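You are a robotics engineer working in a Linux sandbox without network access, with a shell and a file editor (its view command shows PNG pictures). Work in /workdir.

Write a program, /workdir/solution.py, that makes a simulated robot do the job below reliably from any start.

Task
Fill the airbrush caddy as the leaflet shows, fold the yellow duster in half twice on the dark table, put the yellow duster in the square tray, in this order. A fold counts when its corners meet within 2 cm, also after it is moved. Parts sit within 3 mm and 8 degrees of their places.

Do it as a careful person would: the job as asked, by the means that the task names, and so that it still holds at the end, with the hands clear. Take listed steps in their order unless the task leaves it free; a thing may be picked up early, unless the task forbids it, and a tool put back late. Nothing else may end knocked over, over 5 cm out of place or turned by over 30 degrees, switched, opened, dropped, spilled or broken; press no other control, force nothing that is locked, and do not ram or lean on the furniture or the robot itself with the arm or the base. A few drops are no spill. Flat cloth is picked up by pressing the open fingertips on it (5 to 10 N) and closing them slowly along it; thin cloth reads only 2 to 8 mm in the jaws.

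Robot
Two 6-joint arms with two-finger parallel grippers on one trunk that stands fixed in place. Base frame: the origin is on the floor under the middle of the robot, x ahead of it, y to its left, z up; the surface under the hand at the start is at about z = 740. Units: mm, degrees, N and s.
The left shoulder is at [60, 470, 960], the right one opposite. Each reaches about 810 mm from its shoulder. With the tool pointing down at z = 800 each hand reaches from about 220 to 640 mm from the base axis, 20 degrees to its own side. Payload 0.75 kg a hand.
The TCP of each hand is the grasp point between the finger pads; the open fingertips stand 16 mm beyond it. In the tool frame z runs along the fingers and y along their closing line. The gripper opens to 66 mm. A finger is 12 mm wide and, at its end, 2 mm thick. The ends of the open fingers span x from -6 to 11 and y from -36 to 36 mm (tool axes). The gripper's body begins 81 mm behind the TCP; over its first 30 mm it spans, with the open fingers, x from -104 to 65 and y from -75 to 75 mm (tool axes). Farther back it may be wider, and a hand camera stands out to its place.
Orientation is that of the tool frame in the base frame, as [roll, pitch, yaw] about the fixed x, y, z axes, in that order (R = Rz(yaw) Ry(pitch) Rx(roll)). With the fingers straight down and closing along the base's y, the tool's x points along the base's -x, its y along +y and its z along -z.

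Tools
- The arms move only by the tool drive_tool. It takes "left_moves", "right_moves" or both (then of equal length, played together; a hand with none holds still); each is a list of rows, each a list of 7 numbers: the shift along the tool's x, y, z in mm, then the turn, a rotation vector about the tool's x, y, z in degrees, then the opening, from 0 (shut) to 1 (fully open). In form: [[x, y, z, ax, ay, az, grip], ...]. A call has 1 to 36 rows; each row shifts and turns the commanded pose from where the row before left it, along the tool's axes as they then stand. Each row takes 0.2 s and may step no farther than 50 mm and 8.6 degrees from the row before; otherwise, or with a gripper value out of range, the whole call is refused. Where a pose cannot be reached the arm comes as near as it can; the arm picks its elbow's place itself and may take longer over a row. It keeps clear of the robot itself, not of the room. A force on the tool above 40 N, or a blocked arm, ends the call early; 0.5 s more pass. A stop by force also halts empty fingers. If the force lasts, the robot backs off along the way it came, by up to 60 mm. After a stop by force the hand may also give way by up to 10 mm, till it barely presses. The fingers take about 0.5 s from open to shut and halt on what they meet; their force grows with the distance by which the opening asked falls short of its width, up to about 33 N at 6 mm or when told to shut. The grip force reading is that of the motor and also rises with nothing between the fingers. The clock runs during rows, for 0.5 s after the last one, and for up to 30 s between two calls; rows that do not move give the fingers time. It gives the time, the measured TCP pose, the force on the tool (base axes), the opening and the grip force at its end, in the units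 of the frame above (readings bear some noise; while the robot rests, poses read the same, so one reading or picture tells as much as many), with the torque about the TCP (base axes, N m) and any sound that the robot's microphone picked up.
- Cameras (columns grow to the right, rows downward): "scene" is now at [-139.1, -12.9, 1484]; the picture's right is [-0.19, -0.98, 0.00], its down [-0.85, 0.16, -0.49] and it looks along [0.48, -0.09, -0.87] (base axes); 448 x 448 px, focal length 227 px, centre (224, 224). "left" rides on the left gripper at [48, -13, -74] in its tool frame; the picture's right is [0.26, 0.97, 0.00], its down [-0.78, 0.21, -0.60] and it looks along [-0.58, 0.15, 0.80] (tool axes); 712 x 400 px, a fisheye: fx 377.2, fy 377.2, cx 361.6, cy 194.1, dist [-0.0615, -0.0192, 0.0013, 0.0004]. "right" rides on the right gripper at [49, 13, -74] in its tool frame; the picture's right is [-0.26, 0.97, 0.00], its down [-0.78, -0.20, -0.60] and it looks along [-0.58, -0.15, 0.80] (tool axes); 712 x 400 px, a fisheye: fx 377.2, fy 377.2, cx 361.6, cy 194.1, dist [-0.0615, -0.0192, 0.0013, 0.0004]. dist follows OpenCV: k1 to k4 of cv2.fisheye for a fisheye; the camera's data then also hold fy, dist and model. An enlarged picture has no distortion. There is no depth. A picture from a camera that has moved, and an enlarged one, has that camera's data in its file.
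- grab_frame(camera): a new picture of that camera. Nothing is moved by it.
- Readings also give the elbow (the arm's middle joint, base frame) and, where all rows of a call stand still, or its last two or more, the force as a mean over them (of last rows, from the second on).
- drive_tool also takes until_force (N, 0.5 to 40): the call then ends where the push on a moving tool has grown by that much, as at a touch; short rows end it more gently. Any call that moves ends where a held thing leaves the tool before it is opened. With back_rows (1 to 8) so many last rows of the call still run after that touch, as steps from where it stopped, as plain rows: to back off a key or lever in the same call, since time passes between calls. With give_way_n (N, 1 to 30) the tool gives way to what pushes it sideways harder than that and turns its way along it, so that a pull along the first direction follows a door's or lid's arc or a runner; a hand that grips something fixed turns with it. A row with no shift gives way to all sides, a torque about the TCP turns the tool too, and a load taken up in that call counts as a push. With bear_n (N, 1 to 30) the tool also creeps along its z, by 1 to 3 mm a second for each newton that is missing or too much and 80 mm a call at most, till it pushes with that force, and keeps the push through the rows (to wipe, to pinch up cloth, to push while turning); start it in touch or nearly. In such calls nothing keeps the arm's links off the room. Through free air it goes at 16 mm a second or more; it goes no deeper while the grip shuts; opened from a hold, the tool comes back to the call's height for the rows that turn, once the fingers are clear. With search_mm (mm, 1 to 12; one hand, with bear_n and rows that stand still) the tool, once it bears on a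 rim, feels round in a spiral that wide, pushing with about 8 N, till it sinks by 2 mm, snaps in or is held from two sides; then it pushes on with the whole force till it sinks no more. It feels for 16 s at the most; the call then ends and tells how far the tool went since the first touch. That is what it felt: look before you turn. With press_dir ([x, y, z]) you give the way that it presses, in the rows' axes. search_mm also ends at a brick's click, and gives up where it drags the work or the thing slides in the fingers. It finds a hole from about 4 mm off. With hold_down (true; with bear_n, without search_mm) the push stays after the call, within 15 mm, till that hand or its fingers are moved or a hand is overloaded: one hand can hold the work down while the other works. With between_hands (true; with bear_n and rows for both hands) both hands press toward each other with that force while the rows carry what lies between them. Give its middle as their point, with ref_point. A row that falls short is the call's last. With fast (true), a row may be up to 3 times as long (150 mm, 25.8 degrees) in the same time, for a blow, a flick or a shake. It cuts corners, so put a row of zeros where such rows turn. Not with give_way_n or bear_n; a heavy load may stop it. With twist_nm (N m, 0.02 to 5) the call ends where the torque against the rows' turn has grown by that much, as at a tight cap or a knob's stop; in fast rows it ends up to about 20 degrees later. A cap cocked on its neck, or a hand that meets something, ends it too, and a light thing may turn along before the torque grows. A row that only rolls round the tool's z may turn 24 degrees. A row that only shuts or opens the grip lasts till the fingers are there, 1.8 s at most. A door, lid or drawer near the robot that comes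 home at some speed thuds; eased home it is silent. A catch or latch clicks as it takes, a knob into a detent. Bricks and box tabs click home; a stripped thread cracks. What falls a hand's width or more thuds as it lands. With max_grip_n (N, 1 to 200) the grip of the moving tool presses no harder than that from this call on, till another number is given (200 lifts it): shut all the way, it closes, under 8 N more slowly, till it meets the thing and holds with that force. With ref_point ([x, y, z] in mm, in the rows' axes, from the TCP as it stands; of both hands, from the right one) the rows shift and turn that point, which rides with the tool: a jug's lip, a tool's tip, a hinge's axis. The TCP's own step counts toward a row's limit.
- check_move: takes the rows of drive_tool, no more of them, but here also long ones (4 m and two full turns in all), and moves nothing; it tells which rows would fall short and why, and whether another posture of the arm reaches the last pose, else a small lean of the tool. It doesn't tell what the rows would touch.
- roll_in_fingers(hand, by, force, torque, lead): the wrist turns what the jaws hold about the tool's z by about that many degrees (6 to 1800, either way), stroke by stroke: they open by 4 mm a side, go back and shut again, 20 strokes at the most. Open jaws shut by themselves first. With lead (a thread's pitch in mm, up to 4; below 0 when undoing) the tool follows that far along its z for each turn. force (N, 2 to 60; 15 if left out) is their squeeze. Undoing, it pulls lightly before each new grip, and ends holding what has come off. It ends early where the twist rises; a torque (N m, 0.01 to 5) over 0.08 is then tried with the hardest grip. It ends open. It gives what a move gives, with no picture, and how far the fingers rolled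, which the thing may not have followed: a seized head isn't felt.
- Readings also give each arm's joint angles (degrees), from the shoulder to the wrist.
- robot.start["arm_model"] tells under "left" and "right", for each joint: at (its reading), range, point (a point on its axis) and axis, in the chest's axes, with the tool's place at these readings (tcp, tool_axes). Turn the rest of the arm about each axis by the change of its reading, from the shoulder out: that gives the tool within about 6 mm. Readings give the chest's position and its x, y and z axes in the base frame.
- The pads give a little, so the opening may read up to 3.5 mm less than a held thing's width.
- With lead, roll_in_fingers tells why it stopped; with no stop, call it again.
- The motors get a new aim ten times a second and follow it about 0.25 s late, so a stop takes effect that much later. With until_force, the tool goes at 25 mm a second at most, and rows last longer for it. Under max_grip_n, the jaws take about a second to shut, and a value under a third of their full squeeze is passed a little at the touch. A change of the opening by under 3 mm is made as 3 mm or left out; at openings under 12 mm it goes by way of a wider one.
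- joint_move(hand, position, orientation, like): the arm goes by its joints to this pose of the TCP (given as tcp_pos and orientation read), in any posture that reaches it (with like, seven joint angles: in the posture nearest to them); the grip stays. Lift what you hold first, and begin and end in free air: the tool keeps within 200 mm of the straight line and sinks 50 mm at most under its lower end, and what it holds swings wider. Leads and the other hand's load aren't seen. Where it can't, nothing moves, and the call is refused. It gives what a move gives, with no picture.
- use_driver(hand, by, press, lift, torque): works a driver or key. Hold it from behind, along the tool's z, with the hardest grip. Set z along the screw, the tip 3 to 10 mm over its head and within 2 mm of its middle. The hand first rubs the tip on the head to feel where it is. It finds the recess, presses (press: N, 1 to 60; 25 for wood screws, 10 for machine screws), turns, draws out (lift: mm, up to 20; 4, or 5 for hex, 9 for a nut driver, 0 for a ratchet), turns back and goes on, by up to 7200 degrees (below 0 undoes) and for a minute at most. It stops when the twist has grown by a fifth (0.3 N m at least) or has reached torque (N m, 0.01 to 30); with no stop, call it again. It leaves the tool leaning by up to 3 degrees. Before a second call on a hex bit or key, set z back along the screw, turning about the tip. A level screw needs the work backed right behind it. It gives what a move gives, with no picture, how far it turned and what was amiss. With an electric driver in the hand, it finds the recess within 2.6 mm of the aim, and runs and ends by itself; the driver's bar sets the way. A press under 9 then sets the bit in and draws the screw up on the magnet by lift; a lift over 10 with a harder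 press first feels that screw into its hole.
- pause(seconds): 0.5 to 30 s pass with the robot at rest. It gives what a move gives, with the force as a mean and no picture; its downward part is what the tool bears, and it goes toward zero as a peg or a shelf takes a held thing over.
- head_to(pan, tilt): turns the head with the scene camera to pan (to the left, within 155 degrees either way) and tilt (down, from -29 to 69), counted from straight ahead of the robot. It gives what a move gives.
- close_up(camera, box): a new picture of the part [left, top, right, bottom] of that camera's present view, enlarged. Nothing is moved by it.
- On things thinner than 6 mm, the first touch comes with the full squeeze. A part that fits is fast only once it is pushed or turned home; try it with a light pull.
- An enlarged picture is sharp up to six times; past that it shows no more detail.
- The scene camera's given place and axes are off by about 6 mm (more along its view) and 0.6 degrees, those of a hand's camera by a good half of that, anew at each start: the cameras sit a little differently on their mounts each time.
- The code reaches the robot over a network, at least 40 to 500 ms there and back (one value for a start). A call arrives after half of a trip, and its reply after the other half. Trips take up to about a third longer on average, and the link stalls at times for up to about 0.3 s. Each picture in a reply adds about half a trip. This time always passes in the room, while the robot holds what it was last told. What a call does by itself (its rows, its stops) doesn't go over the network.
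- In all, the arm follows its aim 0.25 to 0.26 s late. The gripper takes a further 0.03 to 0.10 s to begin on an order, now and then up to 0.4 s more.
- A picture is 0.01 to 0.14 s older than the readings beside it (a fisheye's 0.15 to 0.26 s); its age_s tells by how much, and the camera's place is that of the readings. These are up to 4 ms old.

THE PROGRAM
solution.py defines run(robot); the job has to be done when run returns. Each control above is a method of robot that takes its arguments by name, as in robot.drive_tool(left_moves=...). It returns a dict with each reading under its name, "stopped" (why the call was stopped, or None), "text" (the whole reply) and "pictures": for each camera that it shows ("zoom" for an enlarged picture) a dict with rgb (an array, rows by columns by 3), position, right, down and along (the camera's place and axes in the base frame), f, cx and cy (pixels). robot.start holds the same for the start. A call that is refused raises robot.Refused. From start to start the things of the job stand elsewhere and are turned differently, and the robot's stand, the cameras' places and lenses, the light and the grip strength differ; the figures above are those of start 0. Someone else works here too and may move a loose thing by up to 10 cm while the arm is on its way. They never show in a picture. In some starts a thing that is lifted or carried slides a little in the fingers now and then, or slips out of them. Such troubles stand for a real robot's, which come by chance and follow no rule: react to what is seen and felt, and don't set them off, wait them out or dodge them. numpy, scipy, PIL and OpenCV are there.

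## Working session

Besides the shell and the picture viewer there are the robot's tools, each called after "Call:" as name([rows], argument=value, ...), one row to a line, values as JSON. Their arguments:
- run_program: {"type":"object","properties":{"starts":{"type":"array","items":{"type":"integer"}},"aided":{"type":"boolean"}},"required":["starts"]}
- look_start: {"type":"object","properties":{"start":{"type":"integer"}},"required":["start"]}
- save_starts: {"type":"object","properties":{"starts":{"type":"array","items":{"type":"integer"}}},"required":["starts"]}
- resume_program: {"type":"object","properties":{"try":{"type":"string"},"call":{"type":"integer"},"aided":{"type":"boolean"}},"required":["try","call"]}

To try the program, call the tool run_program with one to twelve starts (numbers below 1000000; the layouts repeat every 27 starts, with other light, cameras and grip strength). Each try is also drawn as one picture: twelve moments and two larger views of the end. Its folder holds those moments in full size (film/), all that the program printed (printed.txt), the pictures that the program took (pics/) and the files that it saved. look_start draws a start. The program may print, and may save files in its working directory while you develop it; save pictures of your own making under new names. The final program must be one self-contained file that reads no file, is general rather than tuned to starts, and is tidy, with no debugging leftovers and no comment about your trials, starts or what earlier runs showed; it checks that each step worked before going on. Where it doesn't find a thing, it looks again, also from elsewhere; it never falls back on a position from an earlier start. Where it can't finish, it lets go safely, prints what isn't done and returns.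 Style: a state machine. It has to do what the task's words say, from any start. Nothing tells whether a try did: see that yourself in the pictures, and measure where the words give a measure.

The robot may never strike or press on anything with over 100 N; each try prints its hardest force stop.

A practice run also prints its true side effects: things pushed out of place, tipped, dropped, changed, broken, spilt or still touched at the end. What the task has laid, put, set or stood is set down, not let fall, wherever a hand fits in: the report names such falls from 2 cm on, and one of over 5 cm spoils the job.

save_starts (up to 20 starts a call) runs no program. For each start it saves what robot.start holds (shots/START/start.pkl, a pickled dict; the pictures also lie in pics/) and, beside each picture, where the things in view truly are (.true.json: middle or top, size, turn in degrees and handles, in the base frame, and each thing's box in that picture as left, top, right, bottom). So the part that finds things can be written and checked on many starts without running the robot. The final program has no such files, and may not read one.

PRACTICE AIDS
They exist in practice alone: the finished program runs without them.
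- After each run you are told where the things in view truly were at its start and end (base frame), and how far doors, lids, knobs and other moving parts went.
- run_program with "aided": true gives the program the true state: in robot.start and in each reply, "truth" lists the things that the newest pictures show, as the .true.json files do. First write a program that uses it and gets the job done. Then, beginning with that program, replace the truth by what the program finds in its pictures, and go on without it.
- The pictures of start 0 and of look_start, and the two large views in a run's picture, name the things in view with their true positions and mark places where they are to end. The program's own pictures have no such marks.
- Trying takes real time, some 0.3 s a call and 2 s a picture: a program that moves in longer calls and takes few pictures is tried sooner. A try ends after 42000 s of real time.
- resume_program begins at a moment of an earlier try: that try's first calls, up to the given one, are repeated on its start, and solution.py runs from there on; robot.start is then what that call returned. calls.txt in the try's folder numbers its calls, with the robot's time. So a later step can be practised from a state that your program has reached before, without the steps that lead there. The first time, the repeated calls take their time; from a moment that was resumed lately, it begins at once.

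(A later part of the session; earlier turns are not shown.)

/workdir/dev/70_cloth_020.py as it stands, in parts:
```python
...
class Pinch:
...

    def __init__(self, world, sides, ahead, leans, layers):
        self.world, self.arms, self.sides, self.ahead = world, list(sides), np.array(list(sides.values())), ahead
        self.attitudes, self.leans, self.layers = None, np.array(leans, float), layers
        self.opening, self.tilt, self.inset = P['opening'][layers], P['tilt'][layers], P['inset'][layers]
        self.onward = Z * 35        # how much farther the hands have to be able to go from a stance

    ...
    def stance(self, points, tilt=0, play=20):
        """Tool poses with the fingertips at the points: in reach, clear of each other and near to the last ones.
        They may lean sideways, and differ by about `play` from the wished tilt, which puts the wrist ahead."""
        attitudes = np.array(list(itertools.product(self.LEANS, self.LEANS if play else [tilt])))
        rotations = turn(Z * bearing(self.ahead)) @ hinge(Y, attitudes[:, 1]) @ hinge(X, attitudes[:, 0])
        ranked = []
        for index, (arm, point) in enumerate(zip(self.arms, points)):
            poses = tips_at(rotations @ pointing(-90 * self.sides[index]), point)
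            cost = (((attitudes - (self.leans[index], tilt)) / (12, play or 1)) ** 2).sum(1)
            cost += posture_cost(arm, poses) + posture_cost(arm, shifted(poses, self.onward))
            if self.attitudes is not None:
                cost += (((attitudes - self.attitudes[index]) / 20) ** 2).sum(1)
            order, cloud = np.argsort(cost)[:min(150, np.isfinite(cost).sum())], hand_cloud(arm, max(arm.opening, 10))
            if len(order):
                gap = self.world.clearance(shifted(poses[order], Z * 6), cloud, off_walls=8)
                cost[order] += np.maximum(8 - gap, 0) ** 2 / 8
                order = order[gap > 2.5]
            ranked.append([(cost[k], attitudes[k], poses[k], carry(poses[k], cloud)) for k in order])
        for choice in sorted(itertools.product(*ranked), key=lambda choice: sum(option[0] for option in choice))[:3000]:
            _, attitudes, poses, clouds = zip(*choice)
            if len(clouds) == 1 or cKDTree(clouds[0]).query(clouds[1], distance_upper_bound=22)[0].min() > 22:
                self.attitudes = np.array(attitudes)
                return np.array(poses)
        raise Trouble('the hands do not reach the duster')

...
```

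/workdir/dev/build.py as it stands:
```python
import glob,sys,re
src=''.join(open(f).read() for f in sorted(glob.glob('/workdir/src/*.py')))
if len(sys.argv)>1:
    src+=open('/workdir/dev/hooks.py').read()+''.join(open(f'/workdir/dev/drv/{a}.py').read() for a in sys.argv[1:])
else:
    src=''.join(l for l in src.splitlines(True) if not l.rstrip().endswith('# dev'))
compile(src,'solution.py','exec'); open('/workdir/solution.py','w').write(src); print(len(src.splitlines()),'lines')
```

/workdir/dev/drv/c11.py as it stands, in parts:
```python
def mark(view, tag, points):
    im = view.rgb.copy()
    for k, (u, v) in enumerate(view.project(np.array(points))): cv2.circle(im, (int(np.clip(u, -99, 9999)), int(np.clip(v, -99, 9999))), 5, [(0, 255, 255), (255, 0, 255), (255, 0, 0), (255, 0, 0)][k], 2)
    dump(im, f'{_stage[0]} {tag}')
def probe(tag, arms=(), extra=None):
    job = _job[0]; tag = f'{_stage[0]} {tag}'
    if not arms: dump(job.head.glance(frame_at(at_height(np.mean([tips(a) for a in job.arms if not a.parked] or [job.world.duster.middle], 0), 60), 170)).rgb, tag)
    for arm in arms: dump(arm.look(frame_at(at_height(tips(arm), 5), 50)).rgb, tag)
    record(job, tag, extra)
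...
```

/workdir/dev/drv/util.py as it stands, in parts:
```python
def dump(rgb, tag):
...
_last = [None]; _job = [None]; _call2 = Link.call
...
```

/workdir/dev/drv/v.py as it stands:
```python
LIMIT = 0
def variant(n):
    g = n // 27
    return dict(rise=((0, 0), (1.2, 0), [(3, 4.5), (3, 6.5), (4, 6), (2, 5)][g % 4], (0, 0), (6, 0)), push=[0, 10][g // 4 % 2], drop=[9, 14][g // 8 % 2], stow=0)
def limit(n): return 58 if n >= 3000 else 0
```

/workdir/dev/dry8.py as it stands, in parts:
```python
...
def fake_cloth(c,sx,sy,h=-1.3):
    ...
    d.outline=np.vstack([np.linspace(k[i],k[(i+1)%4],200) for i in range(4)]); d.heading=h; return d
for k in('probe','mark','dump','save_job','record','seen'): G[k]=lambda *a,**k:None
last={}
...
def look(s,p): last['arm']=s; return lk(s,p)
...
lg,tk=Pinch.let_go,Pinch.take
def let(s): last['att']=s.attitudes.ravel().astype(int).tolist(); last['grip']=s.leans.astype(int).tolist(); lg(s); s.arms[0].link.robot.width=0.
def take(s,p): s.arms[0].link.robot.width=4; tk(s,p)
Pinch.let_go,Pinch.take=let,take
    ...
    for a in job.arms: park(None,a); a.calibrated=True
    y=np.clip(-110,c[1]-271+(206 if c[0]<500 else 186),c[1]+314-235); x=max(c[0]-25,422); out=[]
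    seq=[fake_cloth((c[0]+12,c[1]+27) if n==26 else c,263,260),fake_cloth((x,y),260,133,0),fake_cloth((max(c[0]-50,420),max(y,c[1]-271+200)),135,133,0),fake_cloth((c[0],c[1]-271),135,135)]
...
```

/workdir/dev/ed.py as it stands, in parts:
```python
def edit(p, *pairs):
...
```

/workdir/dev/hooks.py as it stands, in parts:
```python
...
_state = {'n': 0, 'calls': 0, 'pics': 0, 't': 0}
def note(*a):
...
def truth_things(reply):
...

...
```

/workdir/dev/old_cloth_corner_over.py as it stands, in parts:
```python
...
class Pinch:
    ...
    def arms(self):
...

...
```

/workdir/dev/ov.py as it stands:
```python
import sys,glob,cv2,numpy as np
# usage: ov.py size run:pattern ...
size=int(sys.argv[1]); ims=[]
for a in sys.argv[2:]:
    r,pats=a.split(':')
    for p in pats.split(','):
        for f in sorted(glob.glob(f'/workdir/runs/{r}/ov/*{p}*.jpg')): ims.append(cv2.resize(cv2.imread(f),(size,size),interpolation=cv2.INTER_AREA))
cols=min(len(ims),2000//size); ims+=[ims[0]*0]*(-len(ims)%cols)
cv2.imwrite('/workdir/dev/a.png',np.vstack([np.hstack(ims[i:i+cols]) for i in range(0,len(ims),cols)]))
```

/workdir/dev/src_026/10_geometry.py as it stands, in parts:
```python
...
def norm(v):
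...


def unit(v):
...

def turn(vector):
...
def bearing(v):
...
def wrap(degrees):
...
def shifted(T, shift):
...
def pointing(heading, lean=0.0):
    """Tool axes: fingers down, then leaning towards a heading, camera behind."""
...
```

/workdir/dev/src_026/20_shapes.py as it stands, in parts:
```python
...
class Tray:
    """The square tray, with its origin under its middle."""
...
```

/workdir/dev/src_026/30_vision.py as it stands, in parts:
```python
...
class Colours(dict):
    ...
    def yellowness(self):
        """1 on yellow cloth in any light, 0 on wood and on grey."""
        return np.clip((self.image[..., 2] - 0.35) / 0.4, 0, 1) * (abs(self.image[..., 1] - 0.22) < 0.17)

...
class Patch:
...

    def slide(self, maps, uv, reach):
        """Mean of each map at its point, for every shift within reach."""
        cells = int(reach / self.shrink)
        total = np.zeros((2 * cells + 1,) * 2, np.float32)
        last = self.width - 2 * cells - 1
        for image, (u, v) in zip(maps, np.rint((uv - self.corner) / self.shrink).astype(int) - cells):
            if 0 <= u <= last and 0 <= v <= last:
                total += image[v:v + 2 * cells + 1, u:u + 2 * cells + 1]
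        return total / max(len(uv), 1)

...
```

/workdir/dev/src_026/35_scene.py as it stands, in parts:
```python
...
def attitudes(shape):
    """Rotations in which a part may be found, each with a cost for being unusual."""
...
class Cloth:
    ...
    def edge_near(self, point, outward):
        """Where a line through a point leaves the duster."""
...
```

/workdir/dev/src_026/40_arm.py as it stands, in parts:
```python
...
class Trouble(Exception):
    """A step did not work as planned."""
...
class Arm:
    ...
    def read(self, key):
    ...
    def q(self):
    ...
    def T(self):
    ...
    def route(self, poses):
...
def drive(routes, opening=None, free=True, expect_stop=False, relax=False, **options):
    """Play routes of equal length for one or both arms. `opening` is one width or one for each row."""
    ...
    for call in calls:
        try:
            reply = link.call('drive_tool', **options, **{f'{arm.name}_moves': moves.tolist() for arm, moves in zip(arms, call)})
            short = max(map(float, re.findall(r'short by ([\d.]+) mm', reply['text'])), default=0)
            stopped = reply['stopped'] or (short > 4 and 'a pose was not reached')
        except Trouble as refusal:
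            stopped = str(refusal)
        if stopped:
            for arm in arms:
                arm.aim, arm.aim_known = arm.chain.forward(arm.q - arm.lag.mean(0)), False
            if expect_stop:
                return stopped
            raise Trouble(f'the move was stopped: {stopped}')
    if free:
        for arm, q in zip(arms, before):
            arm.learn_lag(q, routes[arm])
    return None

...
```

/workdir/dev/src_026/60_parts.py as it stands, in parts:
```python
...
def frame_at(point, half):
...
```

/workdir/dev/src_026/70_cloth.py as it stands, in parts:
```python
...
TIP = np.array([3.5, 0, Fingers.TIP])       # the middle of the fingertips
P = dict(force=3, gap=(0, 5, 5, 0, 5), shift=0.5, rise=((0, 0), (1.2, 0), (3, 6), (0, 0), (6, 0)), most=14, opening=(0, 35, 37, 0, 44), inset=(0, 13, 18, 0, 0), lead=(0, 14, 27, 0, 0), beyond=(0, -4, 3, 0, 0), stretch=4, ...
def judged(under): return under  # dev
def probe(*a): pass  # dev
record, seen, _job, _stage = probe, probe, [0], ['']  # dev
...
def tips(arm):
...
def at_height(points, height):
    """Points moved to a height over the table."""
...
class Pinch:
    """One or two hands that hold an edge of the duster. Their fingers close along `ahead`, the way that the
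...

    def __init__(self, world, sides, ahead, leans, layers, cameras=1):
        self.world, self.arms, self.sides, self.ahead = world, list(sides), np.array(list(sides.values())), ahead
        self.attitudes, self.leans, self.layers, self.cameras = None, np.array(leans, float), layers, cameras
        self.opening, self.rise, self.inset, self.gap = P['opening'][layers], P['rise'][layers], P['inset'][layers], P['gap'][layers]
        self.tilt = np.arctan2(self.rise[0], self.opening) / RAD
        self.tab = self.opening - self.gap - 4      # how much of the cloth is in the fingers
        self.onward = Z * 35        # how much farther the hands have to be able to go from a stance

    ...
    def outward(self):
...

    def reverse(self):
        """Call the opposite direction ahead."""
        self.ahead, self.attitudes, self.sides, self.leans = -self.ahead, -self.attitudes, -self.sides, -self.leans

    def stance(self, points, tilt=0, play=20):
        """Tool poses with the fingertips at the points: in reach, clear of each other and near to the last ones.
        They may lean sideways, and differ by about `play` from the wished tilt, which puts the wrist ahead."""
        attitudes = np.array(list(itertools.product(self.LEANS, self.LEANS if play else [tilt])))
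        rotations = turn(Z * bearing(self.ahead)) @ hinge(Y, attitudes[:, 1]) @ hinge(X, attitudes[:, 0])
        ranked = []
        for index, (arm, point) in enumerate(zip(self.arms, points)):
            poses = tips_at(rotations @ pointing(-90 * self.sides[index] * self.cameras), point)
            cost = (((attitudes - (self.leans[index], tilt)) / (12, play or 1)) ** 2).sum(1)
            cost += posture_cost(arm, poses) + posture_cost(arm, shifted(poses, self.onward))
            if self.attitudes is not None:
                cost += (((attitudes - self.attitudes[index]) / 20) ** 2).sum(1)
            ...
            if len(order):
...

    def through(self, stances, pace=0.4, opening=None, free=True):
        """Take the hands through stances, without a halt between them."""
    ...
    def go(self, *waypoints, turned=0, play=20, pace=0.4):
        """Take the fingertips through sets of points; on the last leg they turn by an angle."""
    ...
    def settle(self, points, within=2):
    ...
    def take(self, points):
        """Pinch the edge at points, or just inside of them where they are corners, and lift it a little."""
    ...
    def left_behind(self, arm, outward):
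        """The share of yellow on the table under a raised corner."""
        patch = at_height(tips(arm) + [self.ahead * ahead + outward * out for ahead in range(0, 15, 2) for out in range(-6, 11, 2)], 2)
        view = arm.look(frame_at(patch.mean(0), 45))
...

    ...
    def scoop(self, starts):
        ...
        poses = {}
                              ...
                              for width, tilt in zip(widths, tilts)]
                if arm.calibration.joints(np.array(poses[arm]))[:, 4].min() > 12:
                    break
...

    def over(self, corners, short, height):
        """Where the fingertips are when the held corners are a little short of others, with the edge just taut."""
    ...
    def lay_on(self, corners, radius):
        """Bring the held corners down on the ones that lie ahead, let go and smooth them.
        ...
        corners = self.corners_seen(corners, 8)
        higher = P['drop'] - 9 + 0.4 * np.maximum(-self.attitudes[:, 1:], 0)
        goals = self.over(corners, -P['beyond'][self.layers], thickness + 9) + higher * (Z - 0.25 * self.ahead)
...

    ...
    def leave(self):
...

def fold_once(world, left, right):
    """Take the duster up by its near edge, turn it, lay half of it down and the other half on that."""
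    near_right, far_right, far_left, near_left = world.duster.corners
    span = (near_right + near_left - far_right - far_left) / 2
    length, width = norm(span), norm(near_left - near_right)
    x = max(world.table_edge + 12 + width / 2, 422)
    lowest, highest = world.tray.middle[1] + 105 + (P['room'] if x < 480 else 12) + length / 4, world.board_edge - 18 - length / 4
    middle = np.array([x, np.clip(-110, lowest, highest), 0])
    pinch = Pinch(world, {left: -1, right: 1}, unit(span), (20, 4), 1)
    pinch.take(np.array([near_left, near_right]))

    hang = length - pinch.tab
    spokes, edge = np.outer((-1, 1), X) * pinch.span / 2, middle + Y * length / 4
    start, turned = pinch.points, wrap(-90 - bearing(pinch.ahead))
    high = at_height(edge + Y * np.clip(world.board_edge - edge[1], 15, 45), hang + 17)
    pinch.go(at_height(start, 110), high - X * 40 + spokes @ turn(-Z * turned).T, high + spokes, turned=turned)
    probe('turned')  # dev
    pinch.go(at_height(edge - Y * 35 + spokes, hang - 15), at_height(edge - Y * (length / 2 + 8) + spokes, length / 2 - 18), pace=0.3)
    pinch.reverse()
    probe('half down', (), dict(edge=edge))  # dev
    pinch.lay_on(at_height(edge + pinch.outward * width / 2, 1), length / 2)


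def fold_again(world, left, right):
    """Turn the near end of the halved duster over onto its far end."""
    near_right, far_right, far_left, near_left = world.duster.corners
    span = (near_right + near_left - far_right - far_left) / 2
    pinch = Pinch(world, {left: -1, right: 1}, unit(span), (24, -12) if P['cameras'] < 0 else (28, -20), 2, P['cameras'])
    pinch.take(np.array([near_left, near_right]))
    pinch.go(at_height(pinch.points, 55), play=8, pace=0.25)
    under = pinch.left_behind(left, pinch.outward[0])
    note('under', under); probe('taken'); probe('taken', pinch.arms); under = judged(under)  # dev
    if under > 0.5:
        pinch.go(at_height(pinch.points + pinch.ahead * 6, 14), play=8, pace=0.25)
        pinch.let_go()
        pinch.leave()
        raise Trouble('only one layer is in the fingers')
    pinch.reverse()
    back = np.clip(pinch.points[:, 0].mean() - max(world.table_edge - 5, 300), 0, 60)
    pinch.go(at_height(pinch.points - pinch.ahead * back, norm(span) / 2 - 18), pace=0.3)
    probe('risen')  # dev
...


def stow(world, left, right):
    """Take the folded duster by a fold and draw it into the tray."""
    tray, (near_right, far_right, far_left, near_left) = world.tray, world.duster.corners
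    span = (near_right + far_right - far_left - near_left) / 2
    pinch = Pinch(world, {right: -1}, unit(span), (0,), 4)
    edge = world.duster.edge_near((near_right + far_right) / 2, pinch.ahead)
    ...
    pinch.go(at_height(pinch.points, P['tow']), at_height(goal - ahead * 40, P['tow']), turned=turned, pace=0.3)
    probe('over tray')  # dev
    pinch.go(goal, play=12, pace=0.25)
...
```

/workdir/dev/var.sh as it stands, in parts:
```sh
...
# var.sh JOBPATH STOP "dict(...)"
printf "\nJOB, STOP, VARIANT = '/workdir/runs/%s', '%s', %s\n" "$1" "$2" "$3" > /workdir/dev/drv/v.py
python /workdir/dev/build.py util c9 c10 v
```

```bash
cd /workdir/dev; cat > e28.py <<'EOF'
from ed import edit
edit('30_vision.py',("(abs(self.image[..., 1] - 0.22) < 0.17)","(abs(self.image[..., 1] - 0.14) < 0.25)"))
edit('70_cloth.py',
(("P = dict(force=3","def judged"),"""P = dict(force=3, gap=(0, 5, 5, 0, 5), shift=0.5, rise=((0, 0), (1.2, 0), (3.5, 6), (0, 0), (6, 0)), most=14, opening=(0, 35, 37, 0, 44), inset=(0, 13, 16, 0, 0), lead=(0, 14, 20, 0, 0), beyond=(0, -4, -1, 0, 0), stretch=4, drop=(0, 12, 12, 0, 0), rows=3, room=36, tow=42, leans=(40, -4), drag=40, stow=1)  # dev
"""),
(("    def reverse(self):","    def stance("),""),
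("def __init__(self, world, sides, ahead, leans, layers, cameras=1):","def __init__(self, world, sides, ahead, leans, layers):"),
("self.attitudes, self.leans, self.layers, self.cameras = None, np.array(leans, float), layers, cameras","self.attitudes, self.leans, self.layers = None, np.array(leans, float), layers"),
("pointing(-90 * self.sides[index] * self.cameras)","pointing(-90 * self.sides[index])"),
("range(0, 15, 2) for out in range(-6, 11, 2)","range(24, 45, 2) for out in range(-6, 11, 2)"),
(("        higher = P['drop'] - 9","    def slide("),'''        goals = self.over(corners, 0.4 * (P['drop'][self.layers] - 9) - P['beyond'][self.layers], thickness + P['drop'][self.layers])
        self.go(goals + Z * 3 - self.ahead * 2, play=8, pace=0.15)
        self.settle(goals)
        probe('laid', self.arms, dict(corners=corners, goals=goals, attitudes=self.attitudes))  # dev
        self.let_go()
        self.leave()

    def let_go(self):
        """Open the finger ahead, so that the edge falls that way."""
        widths = np.linspace(0, 44, P['rows'] + 1)[1:]
        ways = [np.array([shifted(T, (Z * abs(T[2, 1]) + self.ahead * 0.6) * (width - 4) / 2) for width in widths]) for T in self.poses]
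        drive({arm: arm.route(way) for arm, way in zip(self.arms, ways)}, widths, False)
        self.onward = Z * 5
        self.through([shifted(self.poses, Z * 18)], 0.2)
        probe('opened', self.arms)  # dev

    def lay_half(self, edge, hang, length, drag):
        """Trail the hanging edge onto its place and lay half of the cloth down behind that."""
        spokes = self.outward * self.span / 2
        self.go(at_height(edge + self.ahead * drag * 0.3 + spokes, hang - 1), at_height(edge - self.ahead * 35 + spokes, hang - 17),
                at_height(edge - self.ahead * (length / 2 + 8) + spokes, hang - length / 2 + 10), pace=0.3)
        probe('half down', (), dict(edge=edge))  # dev

'''),
(("def fold_once(world","def stow("),'''def fold_once(world, left, right):
    """Take the duster up by its near edge, turn it, lay half of it down and the other half on that."""
    near_right, far_right, far_left, near_left = world.duster.corners
    span = (near_right + near_left - far_right - far_left) / 2
    length, width = norm(span), norm(near_left - near_right)
    x = max(world.table_edge + 12 + width / 2, 422)
    edge = np.array([x, np.clip(-160, world.tray.middle[1] + 105 + P['room'], world.board_edge - 8 - length / 2), 0])
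    pinch = Pinch(world, {left: -1, right: 1}, unit(span), (20, 4), 1)
    pinch.take(np.array([near_left, near_right]))

    hang, spokes = length - pinch.tab, np.outer((-1, 1), X) * pinch.span / 2
    start, turned = pinch.points, wrap(-90 - bearing(pinch.ahead))
    high = at_height(edge - Y * 15, hang + 17)
    pinch.go(at_height(start, 110), high - X * 40 + Y * 60 + spokes @ turn(-Z * turned).T, high + spokes, turned=turned)
    probe('turned')  # dev
    pinch.lay_half(edge, hang, length, 15)
    pinch.lay_on(at_height(edge + pinch.outward * width / 2, 1), length / 2)


def fold_again(world, left, right):
    """Take the halved duster up by its near end, lay half of it down and the other half on that."""
    near_right, far_right, far_left, near_left = world.duster.corners
    span = (near_right + near_left - far_right - far_left) / 2
    length, width = norm(span), norm(near_left - near_right)
    pinch = Pinch(world, {left: -1, right: 1}, unit(span), P['leans'], 2)
    pinch.take(np.array([near_left, near_right]))
    pinch.go(at_height(pinch.points - pinch.ahead * 10, 40), play=8, pace=0.25)
    under = pinch.left_behind(right, pinch.outward[1])
    note('under', under); probe('taken'); probe('taken', pinch.arms); under = judged(under)  # dev
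    if under > 0.5:
        pinch.go(at_height(pinch.points + pinch.ahead * 16, 16), play=8, pace=0.25)
        pinch.let_go()
        pinch.leave()
        raise Trouble('only one layer is in the fingers')
    pinch.leans = np.array([24, -16])
    hang, spokes = length - pinch.tab, pinch.outward * pinch.span / 2
    edge = np.array([max(world.table_edge + P['drag'] + 8, 335), np.clip(-60, world.tray.middle[1] + 220, world.board_edge - 105), 0])
    pinch.go(at_height(pinch.points - pinch.ahead * 40, 130), at_height(edge + pinch.ahead * P['drag'] + spokes, hang + 17), pace=0.35)
    probe('risen')  # dev
    pinch.lay_half(edge, hang, length, P['drag'])
    pinch.lay_on(at_height(edge + pinch.outward * width / 2, 2), length / 2)


'''),
(("def stow(world","    pinch.let_go()\n    pinch.leave()\n\Z") if 0 else ("    span = (near_right + far_right - far_left - near_left) / 2\n    pinch = Pinch(world, {right: -1}","    probe('over tray')"),'''    span = (far_right + far_left - near_right - near_left) / 2
    pinch = Pinch(world, {right: -1}, unit(span), (0,), 4)
    pinch.take(world.duster.edge_near((far_right + far_left) / 2, pinch.ahead)[None])
    turned = wrap(bearing(tray.T[:3, 0]) - bearing(span)) % 90 - 135 + 45 * np.sign(45 - wrap(bearing(tray.T[:3, 0]) - bearing(span)) % 90)
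    spoke, middle = pinch.ahead * (norm(span) / 2 - pinch.tab + 4), world.duster.middle
    for share in (1, 2, 3):
        pinch.go(at_height(middle + turn(Z * turned * share / 3) @ (spoke + pinch.ahead * 0 + unit(spoke) * (12 + 10 * share)), P['tow'] - 18 + 6 * share)[None], turned=turned / 3, pace=0.25)
    probe('swung')  # dev
    goal = at_height(tray.middle + pinch.ahead * norm(spoke), Tray.FLOOR + 16)[None]
    pinch.go(at_height(goal - pinch.ahead * 40, P['tow']), pace=0.3)
'''))
EOF
python e28.py; cd ..; python - <<'EOF'
import sys; sys.path.insert(0,'dev')
import re
s=open('src/70_cloth.py').read()
s=s.replace("turned = wrap(bearing(tray.T[:3, 0]) - bearing(span)) % 90 - 135 + 45 * np.sign(45 - wrap(bearing(tray.T[:3, 0]) - bearing(span)) % 90)","turned = (bearing(tray.T[:3, 0]) - bearing(span) + 45) % 90 - 135").replace("spoke + pinch.ahead * 0 + unit","spoke + unit")
open('src/70_cloth.py','w').write(s)
EOF
sed -n '/^def stow/,$p' src/70_cloth.py; cat dev/ed.py; cat dev/fake.py | head -60
```

```text
def stow(world, left, right):
    """Take the folded duster by a fold and draw it into the tray."""
    tray, (near_right, far_right, far_left, near_left) = world.tray, world.duster.corners
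    span = (far_right + far_left - near_right - near_left) / 2
    pinch = Pinch(world, {right: -1}, unit(span), (0,), 4)
    pinch.take(world.duster.edge_near((far_right + far_left) / 2, pinch.ahead)[None])
    turned = (bearing(tray.T[:3, 0]) - bearing(span) + 45) % 90 - 135
    spoke, middle = pinch.ahead * (norm(span) / 2 - pinch.tab + 4), world.duster.middle
    for share in (1, 2, 3):
        pinch.go(at_height(middle + turn(Z * turned * share / 3) @ (spoke + unit(spoke) * (12 + 10 * share)), P['tow'] - 18 + 6 * share)[None], turned=turned / 3, pace=0.25)
    probe('swung')  # dev
    goal = at_height(tray.middle + pinch.ahead * norm(spoke), Tray.FLOOR + 16)[None]
    pinch.go(at_height(goal - pinch.ahead * 40, P['tow']), pace=0.3)
    probe('over tray')  # dev
    pinch.go(goal, play=12, pace=0.25)
    probe('laid', pinch.arms)  # dev
    pinch.let_go()
    pinch.leave()
def edit(p, *pairs):
    p='/workdir/src/'+p; s=open(p).read()
    for a,b in pairs:
        if isinstance(a,tuple):
            i=s.index(a[0]); j=s.index(a[1],i) if a[1] else len(s); s=s[:i]+b+s[j:]
        else:
            assert s.count(a)==1,(p,a,s.count(a)); s=s.replace(a,b)
    open(p,'w').write(s)
import pickle,json,sys,os,time
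os.environ.setdefault('OPENBLAS_NUM_THREADS','1')
os.makedirs('/tmp/fake',exist_ok=True); os.chdir('/tmp/fake'); open('notes.txt','w')
G={}; exec(compile(open('/workdir/solution.py').read(),'/workdir/solution.py','exec'),G); globals().update(G)
class Fake:
    class Refused(Exception): pass
    def __init__(s,run):
        n=int(run.split('start')[1])%27; s.tiles=pickle.load(open(f'/workdir/dev/cache/{run}.pkl','rb'))[0]; s.k=-1
        s.start=pickle.load(open(f'/workdir/shots/{n}/start.pkl','rb')); s.r={k:v for k,v in s.start.items() if k!='pictures'}; s.aim={}; s.t=0; s.width=10; s.pics=0
        s.truth=[t for c in('scene','left','right') for t in json.load(open(f'/workdir/shots/{n}/pics/000_{c}.true.json'))['things']]
    def put(s,h,T):
        c=Chain(1 if h=='left' else -1); s.aim[h]=T; q=c.joints(T); assert abs(c.forward(q)-T).max()<8,('reach',q)
        old=np.delete(s.r[h+'_joint angles'],2); w=np.array([.3,.7,.5,.25,.15,.35]); b=np.array([0,1.2,.5,0,0,0])
        s.r[h+'_joint angles']=np.insert(np.clip(old,q+b-w,q+b+w),2,0)
    def rep(s,**k): return dict(s.r,stopped=None,text='',time_s=s.t,truth=s.truth,**k)
    def joint_move(s,hand,position,orientation,like=None): s.t+=2; s.put(hand,pose(Rotation.from_euler('xyz',orientation,degrees=True).as_matrix(),position)); return s.rep()
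    def head_to(s,**k): return s.rep()
    def grab_frame(s,camera): return s.rep(pictures=s.start['pictures'])
    def close_up(s,camera,box):
        if camera=='scene': s.k+=1; return s.rep(pictures={'zoom':s.tiles[s.k%6]})
        s.pics+=1; s.t+=.5; return s.rep(pictures={'zoom':dict(s.start['pictures'][camera],rgb=np.zeros((712,712,3),'u1'),cx=356,cy=356)})
    def drive_tool(s,**k):
        for h in('left','right'):
            rows=k.get(h+'_moves',[]); assert len(rows)<=36
            for r in rows:
                assert norm(r[:3])<=50 and norm(r[3:6])<=8.6
                s.put(h,s.aim[h]@pose(turn(r[3:6]),r[:3])); s.r[h+'_opening']=r[6]*66 or s.width
        s.t+=.2*max(len(k.get(h+'_moves',[])) for h in('left','right'))+.8
        return s.rep()
real=G['_search']
G['search']=lambda thing,view,doubt,others=():Fit(thing.T,np.eye(6)*50,1.,100)
em=View.edge_match
View.edge_match=lambda s,t,o=():em(s,t,o) if s.hand is None else 1
def ex(world,arm,name): hover(world,arm,world.parts[name].middle,130+world.parts[name].shape.reach); p=world.parts[name]; p.plain=True; p.T=pose(turn(Z*bearing(p.T[:3,0])),(*p.T[:2,3],756.3)) if name=='airbrush' and ex.n else p.T; ex.n+=name=='airbrush'
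G["examine"]=ex; G["limit"]=lambda n:999
G['pickle']=type('P',(),{'dump':lambda *a:0,'load':pickle.load}); G['board_tones']=lambda v,w,f=board_tones:f(v,w) if v.hand is None else None; G['balance']=lambda v,r:setattr(v,'balance',r)
init=Handler.__init__
def hi(s,w,m): init(s,w,m); s.arm.link.robot.width=m.width
Handler.__init__=hi
if __name__=="__main__":
    Job.see_duster=lambda s:s.finish
    for n in sys.argv[1:]:
        ex.n=0; note('=====',n); f=Fake(n); t=time.time(); G['run'](f); print(n,'sim',round(f.t),'pics',f.pics,'cpu',round(time.time()-t))/workdir/dev/e28.py:79: SyntaxWarning: invalid escape sequence '\Z'
  (("def stow(world","    pinch.let_go()\n    pinch.leave()\n\Z") if 0 else ("    span = (near_right + far_right - far_left - near_left) / 2\n    pinch = Pinch(world, {right: -1}","    probe('over tray')"),'''    span = (far_right + far_left - near_right - near_left) / 2
```

```bash
cd /workdir/dev; python - <<'EOF'
from ed import edit
edit('70_cloth.py',("range(24, 45, 2) for out in range(-6, 11, 2)","range(16, 31, 2) for out in range(-8, 9, 2)"))
s=open('drv/v.py').read()
i=s.index('    return dict(rise'); j=s.index('def limit')
s=s[:i]+"""    return dict(drop=(0, [6, 12, 20][g % 3], [12, 20, 6][g % 3], 0, 0), opening=[37, 44][g // 3 % 2], leans=[(40, -4), (30, -16)][g // 6 % 2], drag=[40, 60][g % 2])
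"""+s[j:]
s=s.replace("    dump(im, f'{_stage[0]} {tag}')\ndef probe","    dump(im, f'{_stage[0]} {tag}'); keep(view, tag, points)\ndef keep(view, tag, points):\n    pickle.dump(dict(jpg=cv2.imencode('.jpg', view.rgb, [cv2.IMWRITE_JPEG_QUALITY, 96])[1], f=view.f, centre=view.centre, T=view.T, balance=view.balance, points=np.array(points), hand=view.hand and view.hand.T, jaws=[a.opening for a in _job[0].arms], truth=truth_things(_last[0]).get('yellow duster'), offset=getattr(_job[0], 'offset', 0)), open(f\"ov/{_state['calls']:03d}_{_state['n']:03d}_{_stage[0]}_{tag.replace(' ', '_')}.pkl\", 'wb'))\ndef probe")
s=s.replace("    for arm in arms: dump(arm.look(frame_at(at_height(tips(arm), 5), 50)).rgb, tag)","    for arm in arms:\n        view = arm.look(frame_at(at_height(tips(arm), 5), 50)); dump(view.rgb, tag); keep(view, tag[2:], [tips(arm)])")
open('drv/v.py','w').write(s)
s=open('dry8.py').read()
i=s.index('    y=np.clip(-110'); j=s.index('    def nxt')
s=s[:i]+"""    y=np.clip(-160,c[1]-271+141,c[1]+163-139)+66; x=max(c[0]-25,422); out=[]; y2=np.clip(-60,c[1]-271+220,c[1]+163-105)
    seq=[fake_cloth((c[0]+12,c[1]+27) if n==26 else c,263,260),fake_cloth((x,y),260,133,0),fake_cloth((max(c[0]-167+48,335)+67,y2),135,133,0),fake_cloth((c[0],c[1]-271),135,135)]
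"""+s[j:]
s=s.replace("def let(s): last['att']=s.attitudes.ravel().astype(int).tolist(); last['grip']=s.leans.astype(int).tolist();","def let(s): last['att']=s.attitudes.ravel().astype(int).tolist();")
s=s.replace("s.arms[0].link.robot.width=4; tk(s,p)","s.arms[0].link.robot.width=4; tk(s,p); last['grip']=s.leans.astype(int).tolist()+[int(a.q[4]) for a in s.arms]")
s=s.replace("'record','seen')","'record','seen','keep')")
open('dry8.py','w').write(s)
EOF
cd ..; python dev/build.py util c11 v; cd dev; (python dry8.py "G['judged']=lambda u:0" 0,1,2,3,4,5,6 > /tmp/d1.txt 2>&1 &) ; python dry8.py "G['judged']=lambda u:0" 8,9,10,18,21,26 > /tmp/d2.txt 2>&1; sleep 20; cat /tmp/d1.txt /tmp/d2.txt | cut -c1-420
```

```text
2872 lines
0 (422, -174) [20,4,42,34][24,-16,4,0] v[75,80,-65,31,-50,34,-13,43] | [48,-12,18,18][32,0,-24,0] v[67,71,-93,-67,-86,-67,-32,-21] | [0,69][0,0] vNone 235 6
1 (472, -124) [20,4,41,42][24,-20,8,0] v[75,80,-65,40,-50,43,-20,50] | [36,-20,16,15][32,0,-24,0] v[83,70,-35,-74,-88,-67,-33,-22] | [8,70][8,0] vNone 239 6
2 (472, -74) [20,4,36,47][24,-20,8,0] v[75,81,-64,40,-50,43,-20,50] | [36,-20,16,15][32,0,-24,0] v[83,70,-35,-74,-87,-67,-33,-21] | [8,71][8,0] vNone 237 6
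3 (472, -174) [20,4,48,38][24,-20,8,0] v[74,80,-65,40,-50,43,-20,50] | [36,-20,16,15][32,0,-24,0] v[83,70,-29,-70,-79,-67,-32,-23] | [0,72][0,0] vNone 239 6
4 (422, -74) [20,4,30,43][24,-16,4,0] v[75,80,-65,31,-50,34,-13,43] | [48,-12,18,18][32,0,-24,0] v[67,71,-104,-67,-86,-67,-33,-21] | [4,73][4,0] vNone 235 6
5 (522, -24) [16,4,41,57][24,-24,20,4] v[76,80,-59,50,-44,58,-22,63] | [44,-16,17,20][32,0,-24,0] v[67,70,-80,-67,-86,-67,-32,-21] | [24,64][20,0] vNone 237 6
6 (422, -24) [16,4,30,48][20,-16,8,0] v[77,80,-51,31,-36,43,-18,43] | [48,-12,19,19][32,0,-24,0] v[66,71,-104,-67,-86,-67,-33,-21] | [4,73][4,0] vNone 236 6
8 (522, 26) [16,4,38,64][24,-8,28,8] v[76,79,-60,50,-40,60,-9,73] | [36,-20,15,20][32,0,-24,0] v[69,71,-93,-60,-86,-67,-32,-21] | [36,57][28,0] vNone 235 6
9 (472, -24) [16,4,35,52][24,-16,12,0] v[76,80,-53,40,-41,42,-14,49] | [36,-20,15,15][32,0,-24,0] v[69,70,-104,-67,-86,-67,-32,-21] | [8,71][8,0] vNone 234 6
10 (522, -124) [20,4,47,47][24,-24,20,4] v[75,80,-65,51,-55,59,-30,63] | [44,-16,17,19][32,0,-24,0] v[68,71,-66,-67,-78,-67,-32,-21] | [24,63][20,0] vNone 239 6
18 (422, 27) [16,4,27,55][16,-4,12,4] v[76,80,-54,42,-40,51,0,56] | [44,-16,18,19][32,0,-24,0] v[67,71,-104,-67,-86,-67,-32,-21] | [12,68][12,0] vNone 234 6
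21 (422, -124) [20,4,35,39][24,-16,4,0] v[76,80,-64,31,-50,34,-13,43] | [48,-12,18,18][32,0,-24,0] v[67,71,-104,-67,-86,-67,-32,-21] | [4,72][4,0] vNone 235 6
26 (522, -124) [20,4,46,51][24,-24,20,4] v[75,80,-65,51,-55,59,-30,63] | [44,-16,17,19][32,0,-24,0] v[68,71,-66,-67,-78,-67,-32,-21] | [24,63][20,0] vNone 239 6
```

```bash
cd /workdir/dev; grep "corner" ../runs/026_start1381/notes.txt | tail -12 | cut -c1-120; python ov.py 330 026_start1381:c_1_corner,c_2_corner
```

```text
[173 415s] corner left [287.76 -41.3  741.  ] [-5.37  3.37  0.  ]
[174 415s] corner right [547.24 -36.3  741.  ] [-3.63  8.37  0.  ]
[176 420s] corner left [287.8 -46.6 741. ] [ 0.04 -5.29  0.  ]
[177 420s] corner right [548.62 -31.93 741.  ] [1.37 4.37 0.  ]
[183 432s] corner left [287.39 -47.26 741.  ] [-0.41 -0.67  0.  ]
[184 432s] corner right [547.95 -31.52 741.  ] [-0.67  0.41  0.  ]
[285 632s] corner left [470.12 -10.73 742.  ] [-7.68 20.43  0.  ]
[286 632s] corner right [ 487.85 -135.49  742.  ] [-3.99 21.1   0.  ]
[288 638s] corner left [477.44 -12.31 742.  ] [ 7.32 -1.57  0.  ]
[289 638s] corner right [ 479.28 -137.81  742.  ] [-8.57 -2.32  0.  ]
[296 651s] corner left [477.76 -10.88 742.  ] [0.32 1.43 0.  ]
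[297 651s] corner right [ 478.71 -137.13  742.  ] [-0.57  0.68  0.  ]
```

View /workdir/dev/a.png

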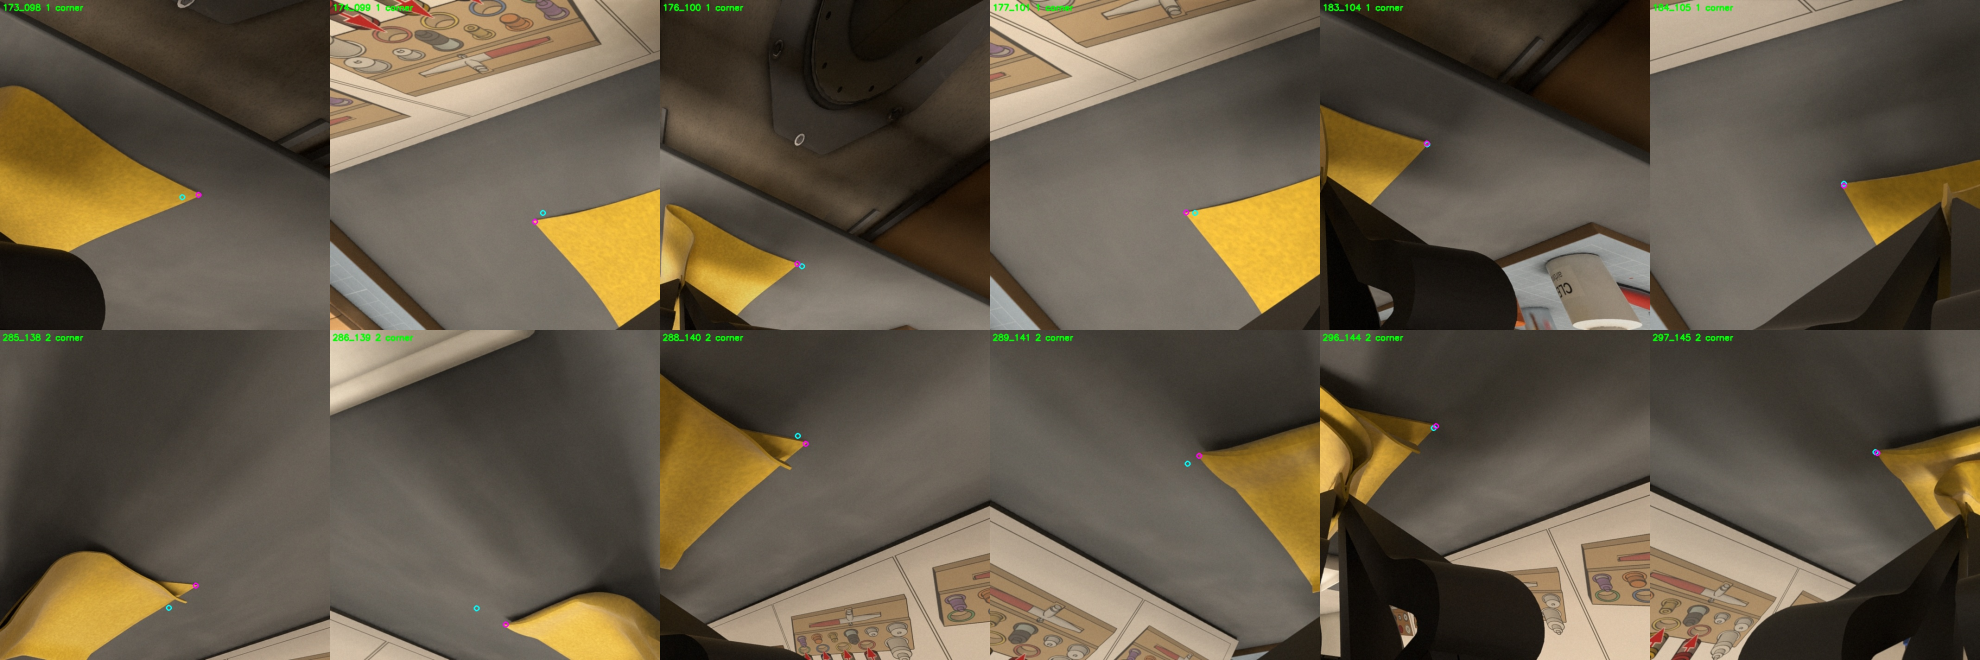

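```bash
cd /workdir/dev; python - <<'EOF'
from ed import edit
edit('70_cloth.py',("    pinch.leans = np.array([24, -16])\n",""),("[:, 4].min() > 12:","[:, 4].min() > 15:"))
s=open('drv/v.py').read()
s=s.replace("leans=[(40, -4), (30, -16)]","leans=[(48, 4), (30, -16)]")
open('drv/v.py','w').write(s)
EOF
cd ..; python dev/build.py util c11 v; cd dev; (python dry8.py "G['judged']=lambda u:0;P['leans']=(48,4);two('opening',44)" 0,5,6,8 > /tmp/d1.txt 2>&1 &) ; python dry8.py "G['judged']=lambda u:0;P['leans']=(30,-16);P['drag']=60" 0,8,18,21,26 > /tmp/d2.txt 2>&1; sleep 5; cat /tmp/d1.txt /tmp/d2.txt | cut -c1-420; grep -n "def posture_cost" -A14 ../src/50_plan.py
python - <<'EOF'
L=[21,0,11,26,5,7,8,12,16,18,23,25]
print([(72+i)*27+l for i,l in enumerate(L)])
EOF
```

```text
2871 lines
0 (422, -174) [20,4,42,34][24,-16,4,0] v[75,80,-65,31,-50,34,-13,43] | [48,8,18,46][48,0,8,0] v[65,69,-119,9,-117,16,-54,33] | [0,69][0,0] vNone 233 6
5 (522, -24) [16,4,41,57][24,-24,20,4] v[76,80,-59,50,-44,58,-22,63] | [48,8,21,50][48,0,8,0] v[65,69,-71,18,-117,17,-53,33] | [24,64][20,0] vNone 238 6
6 (422, -24) [16,4,30,48][20,-16,8,0] v[77,80,-51,31,-36,43,-18,43] | [48,8,19,46][48,0,8,0] v[65,69,-120,9,-117,16,-54,33] | [4,73][4,0] vNone 235 6
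8 (522, 26) [16,4,38,64][24,-8,28,8] v[76,79,-60,50,-40,60,-9,73] | [48,8,25,57][48,0,8,0] v[65,69,-144,10,-127,20,-53,33] | [36,57][28,0] vNone 238 5
0 (422, -174) [20,4,42,34][24,-16,4,0] v[75,80,-65,31,-50,34,-13,43] | [36,-20,19,19][36,0,-20,0] v[69,70,-93,-67,-95,-57,-38,-15] | [0,69][0,0] vNone 233 6
8 (522, 26) [16,4,38,64][24,-8,28,8] v[76,79,-60,50,-40,60,-9,73] | [36,-20,17,20][36,0,-20,0] v[69,71,-81,-52,-95,-57,-38,-14] | [36,57][28,0] vNone 235 6
18 (422, 27) [16,4,27,55][16,-4,12,4] v[76,80,-54,42,-40,51,0,56] | [36,-20,17,19][36,0,-20,0] v[69,70,-104,-67,-95,-57,-38,-15] | [12,68][12,0] vNone 234 6
21 (422, -124) [20,4,35,39][24,-16,4,0] v[76,80,-64,31,-50,34,-13,43] | [36,-20,19,19][36,0,-20,0] v[69,70,-104,-67,-95,-57,-38,-14] | [4,72][4,0] vNone 233 6
26 (522, -124) [20,4,46,51][24,-24,20,4] v[75,80,-65,51,-55,59,-30,63] | [36,-20,17,18][36,0,-20,0] v[69,71,-72,-60,-86,-57,-38,-14] | [24,63][20,0] vNone 238 6
138:def posture_cost(arm, poses):
139-    """How awkward tool poses are for the arm; infinite where it can't take them."""
140-    q = arm.calibration.joints(poses)
141-    margin = arm.margin(q)
142-    cost = (np.maximum(1 - margin / (20, 6, 10, 40, 14, 14), 0) ** 2).sum(-1) * 3
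143-    cost += (q[..., 3] / 110) ** 2 + (q[..., 5] / 170) ** 2 + (np.maximum(48 - q[..., 2], 0) / 16) ** 2
144-    return np.where(margin.min(-1) > 0, cost, np.inf)
145-
146-
147-def best_tools(world, arm, part, holds, wanted, needs_view):
148-    """For each wanted hold of a part at its pose: the least cost and the tool pose that has it."""
149-    poses = part.T @ holds.spins[:, None] @ holds.T[None]
150-    lean = np.arccos(np.clip(-poses[..., 2, 2], -1, 1)) / RAD
151-    camera_dip = -np.arcsin(np.clip(poses[..., 2, 0], -1, 1)) / RAD
152-    askew = np.arcsin(np.clip(abs(poses[..., 2, 1]), 0, 1)) / RAD
[1965, 1971, 2009, 2051, 2057, 2086, 2114, 2145, 2176, 2205, 2237, 2266]
```

```bash
cd /workdir/dev; sed -i 's/leans=\[(48, 4), (30, -16)\]/leans=[(48, -2), (30, -16)]/' drv/v.py; cd ..; python dev/build.py util c11 v
```

```text
2871 lines
```

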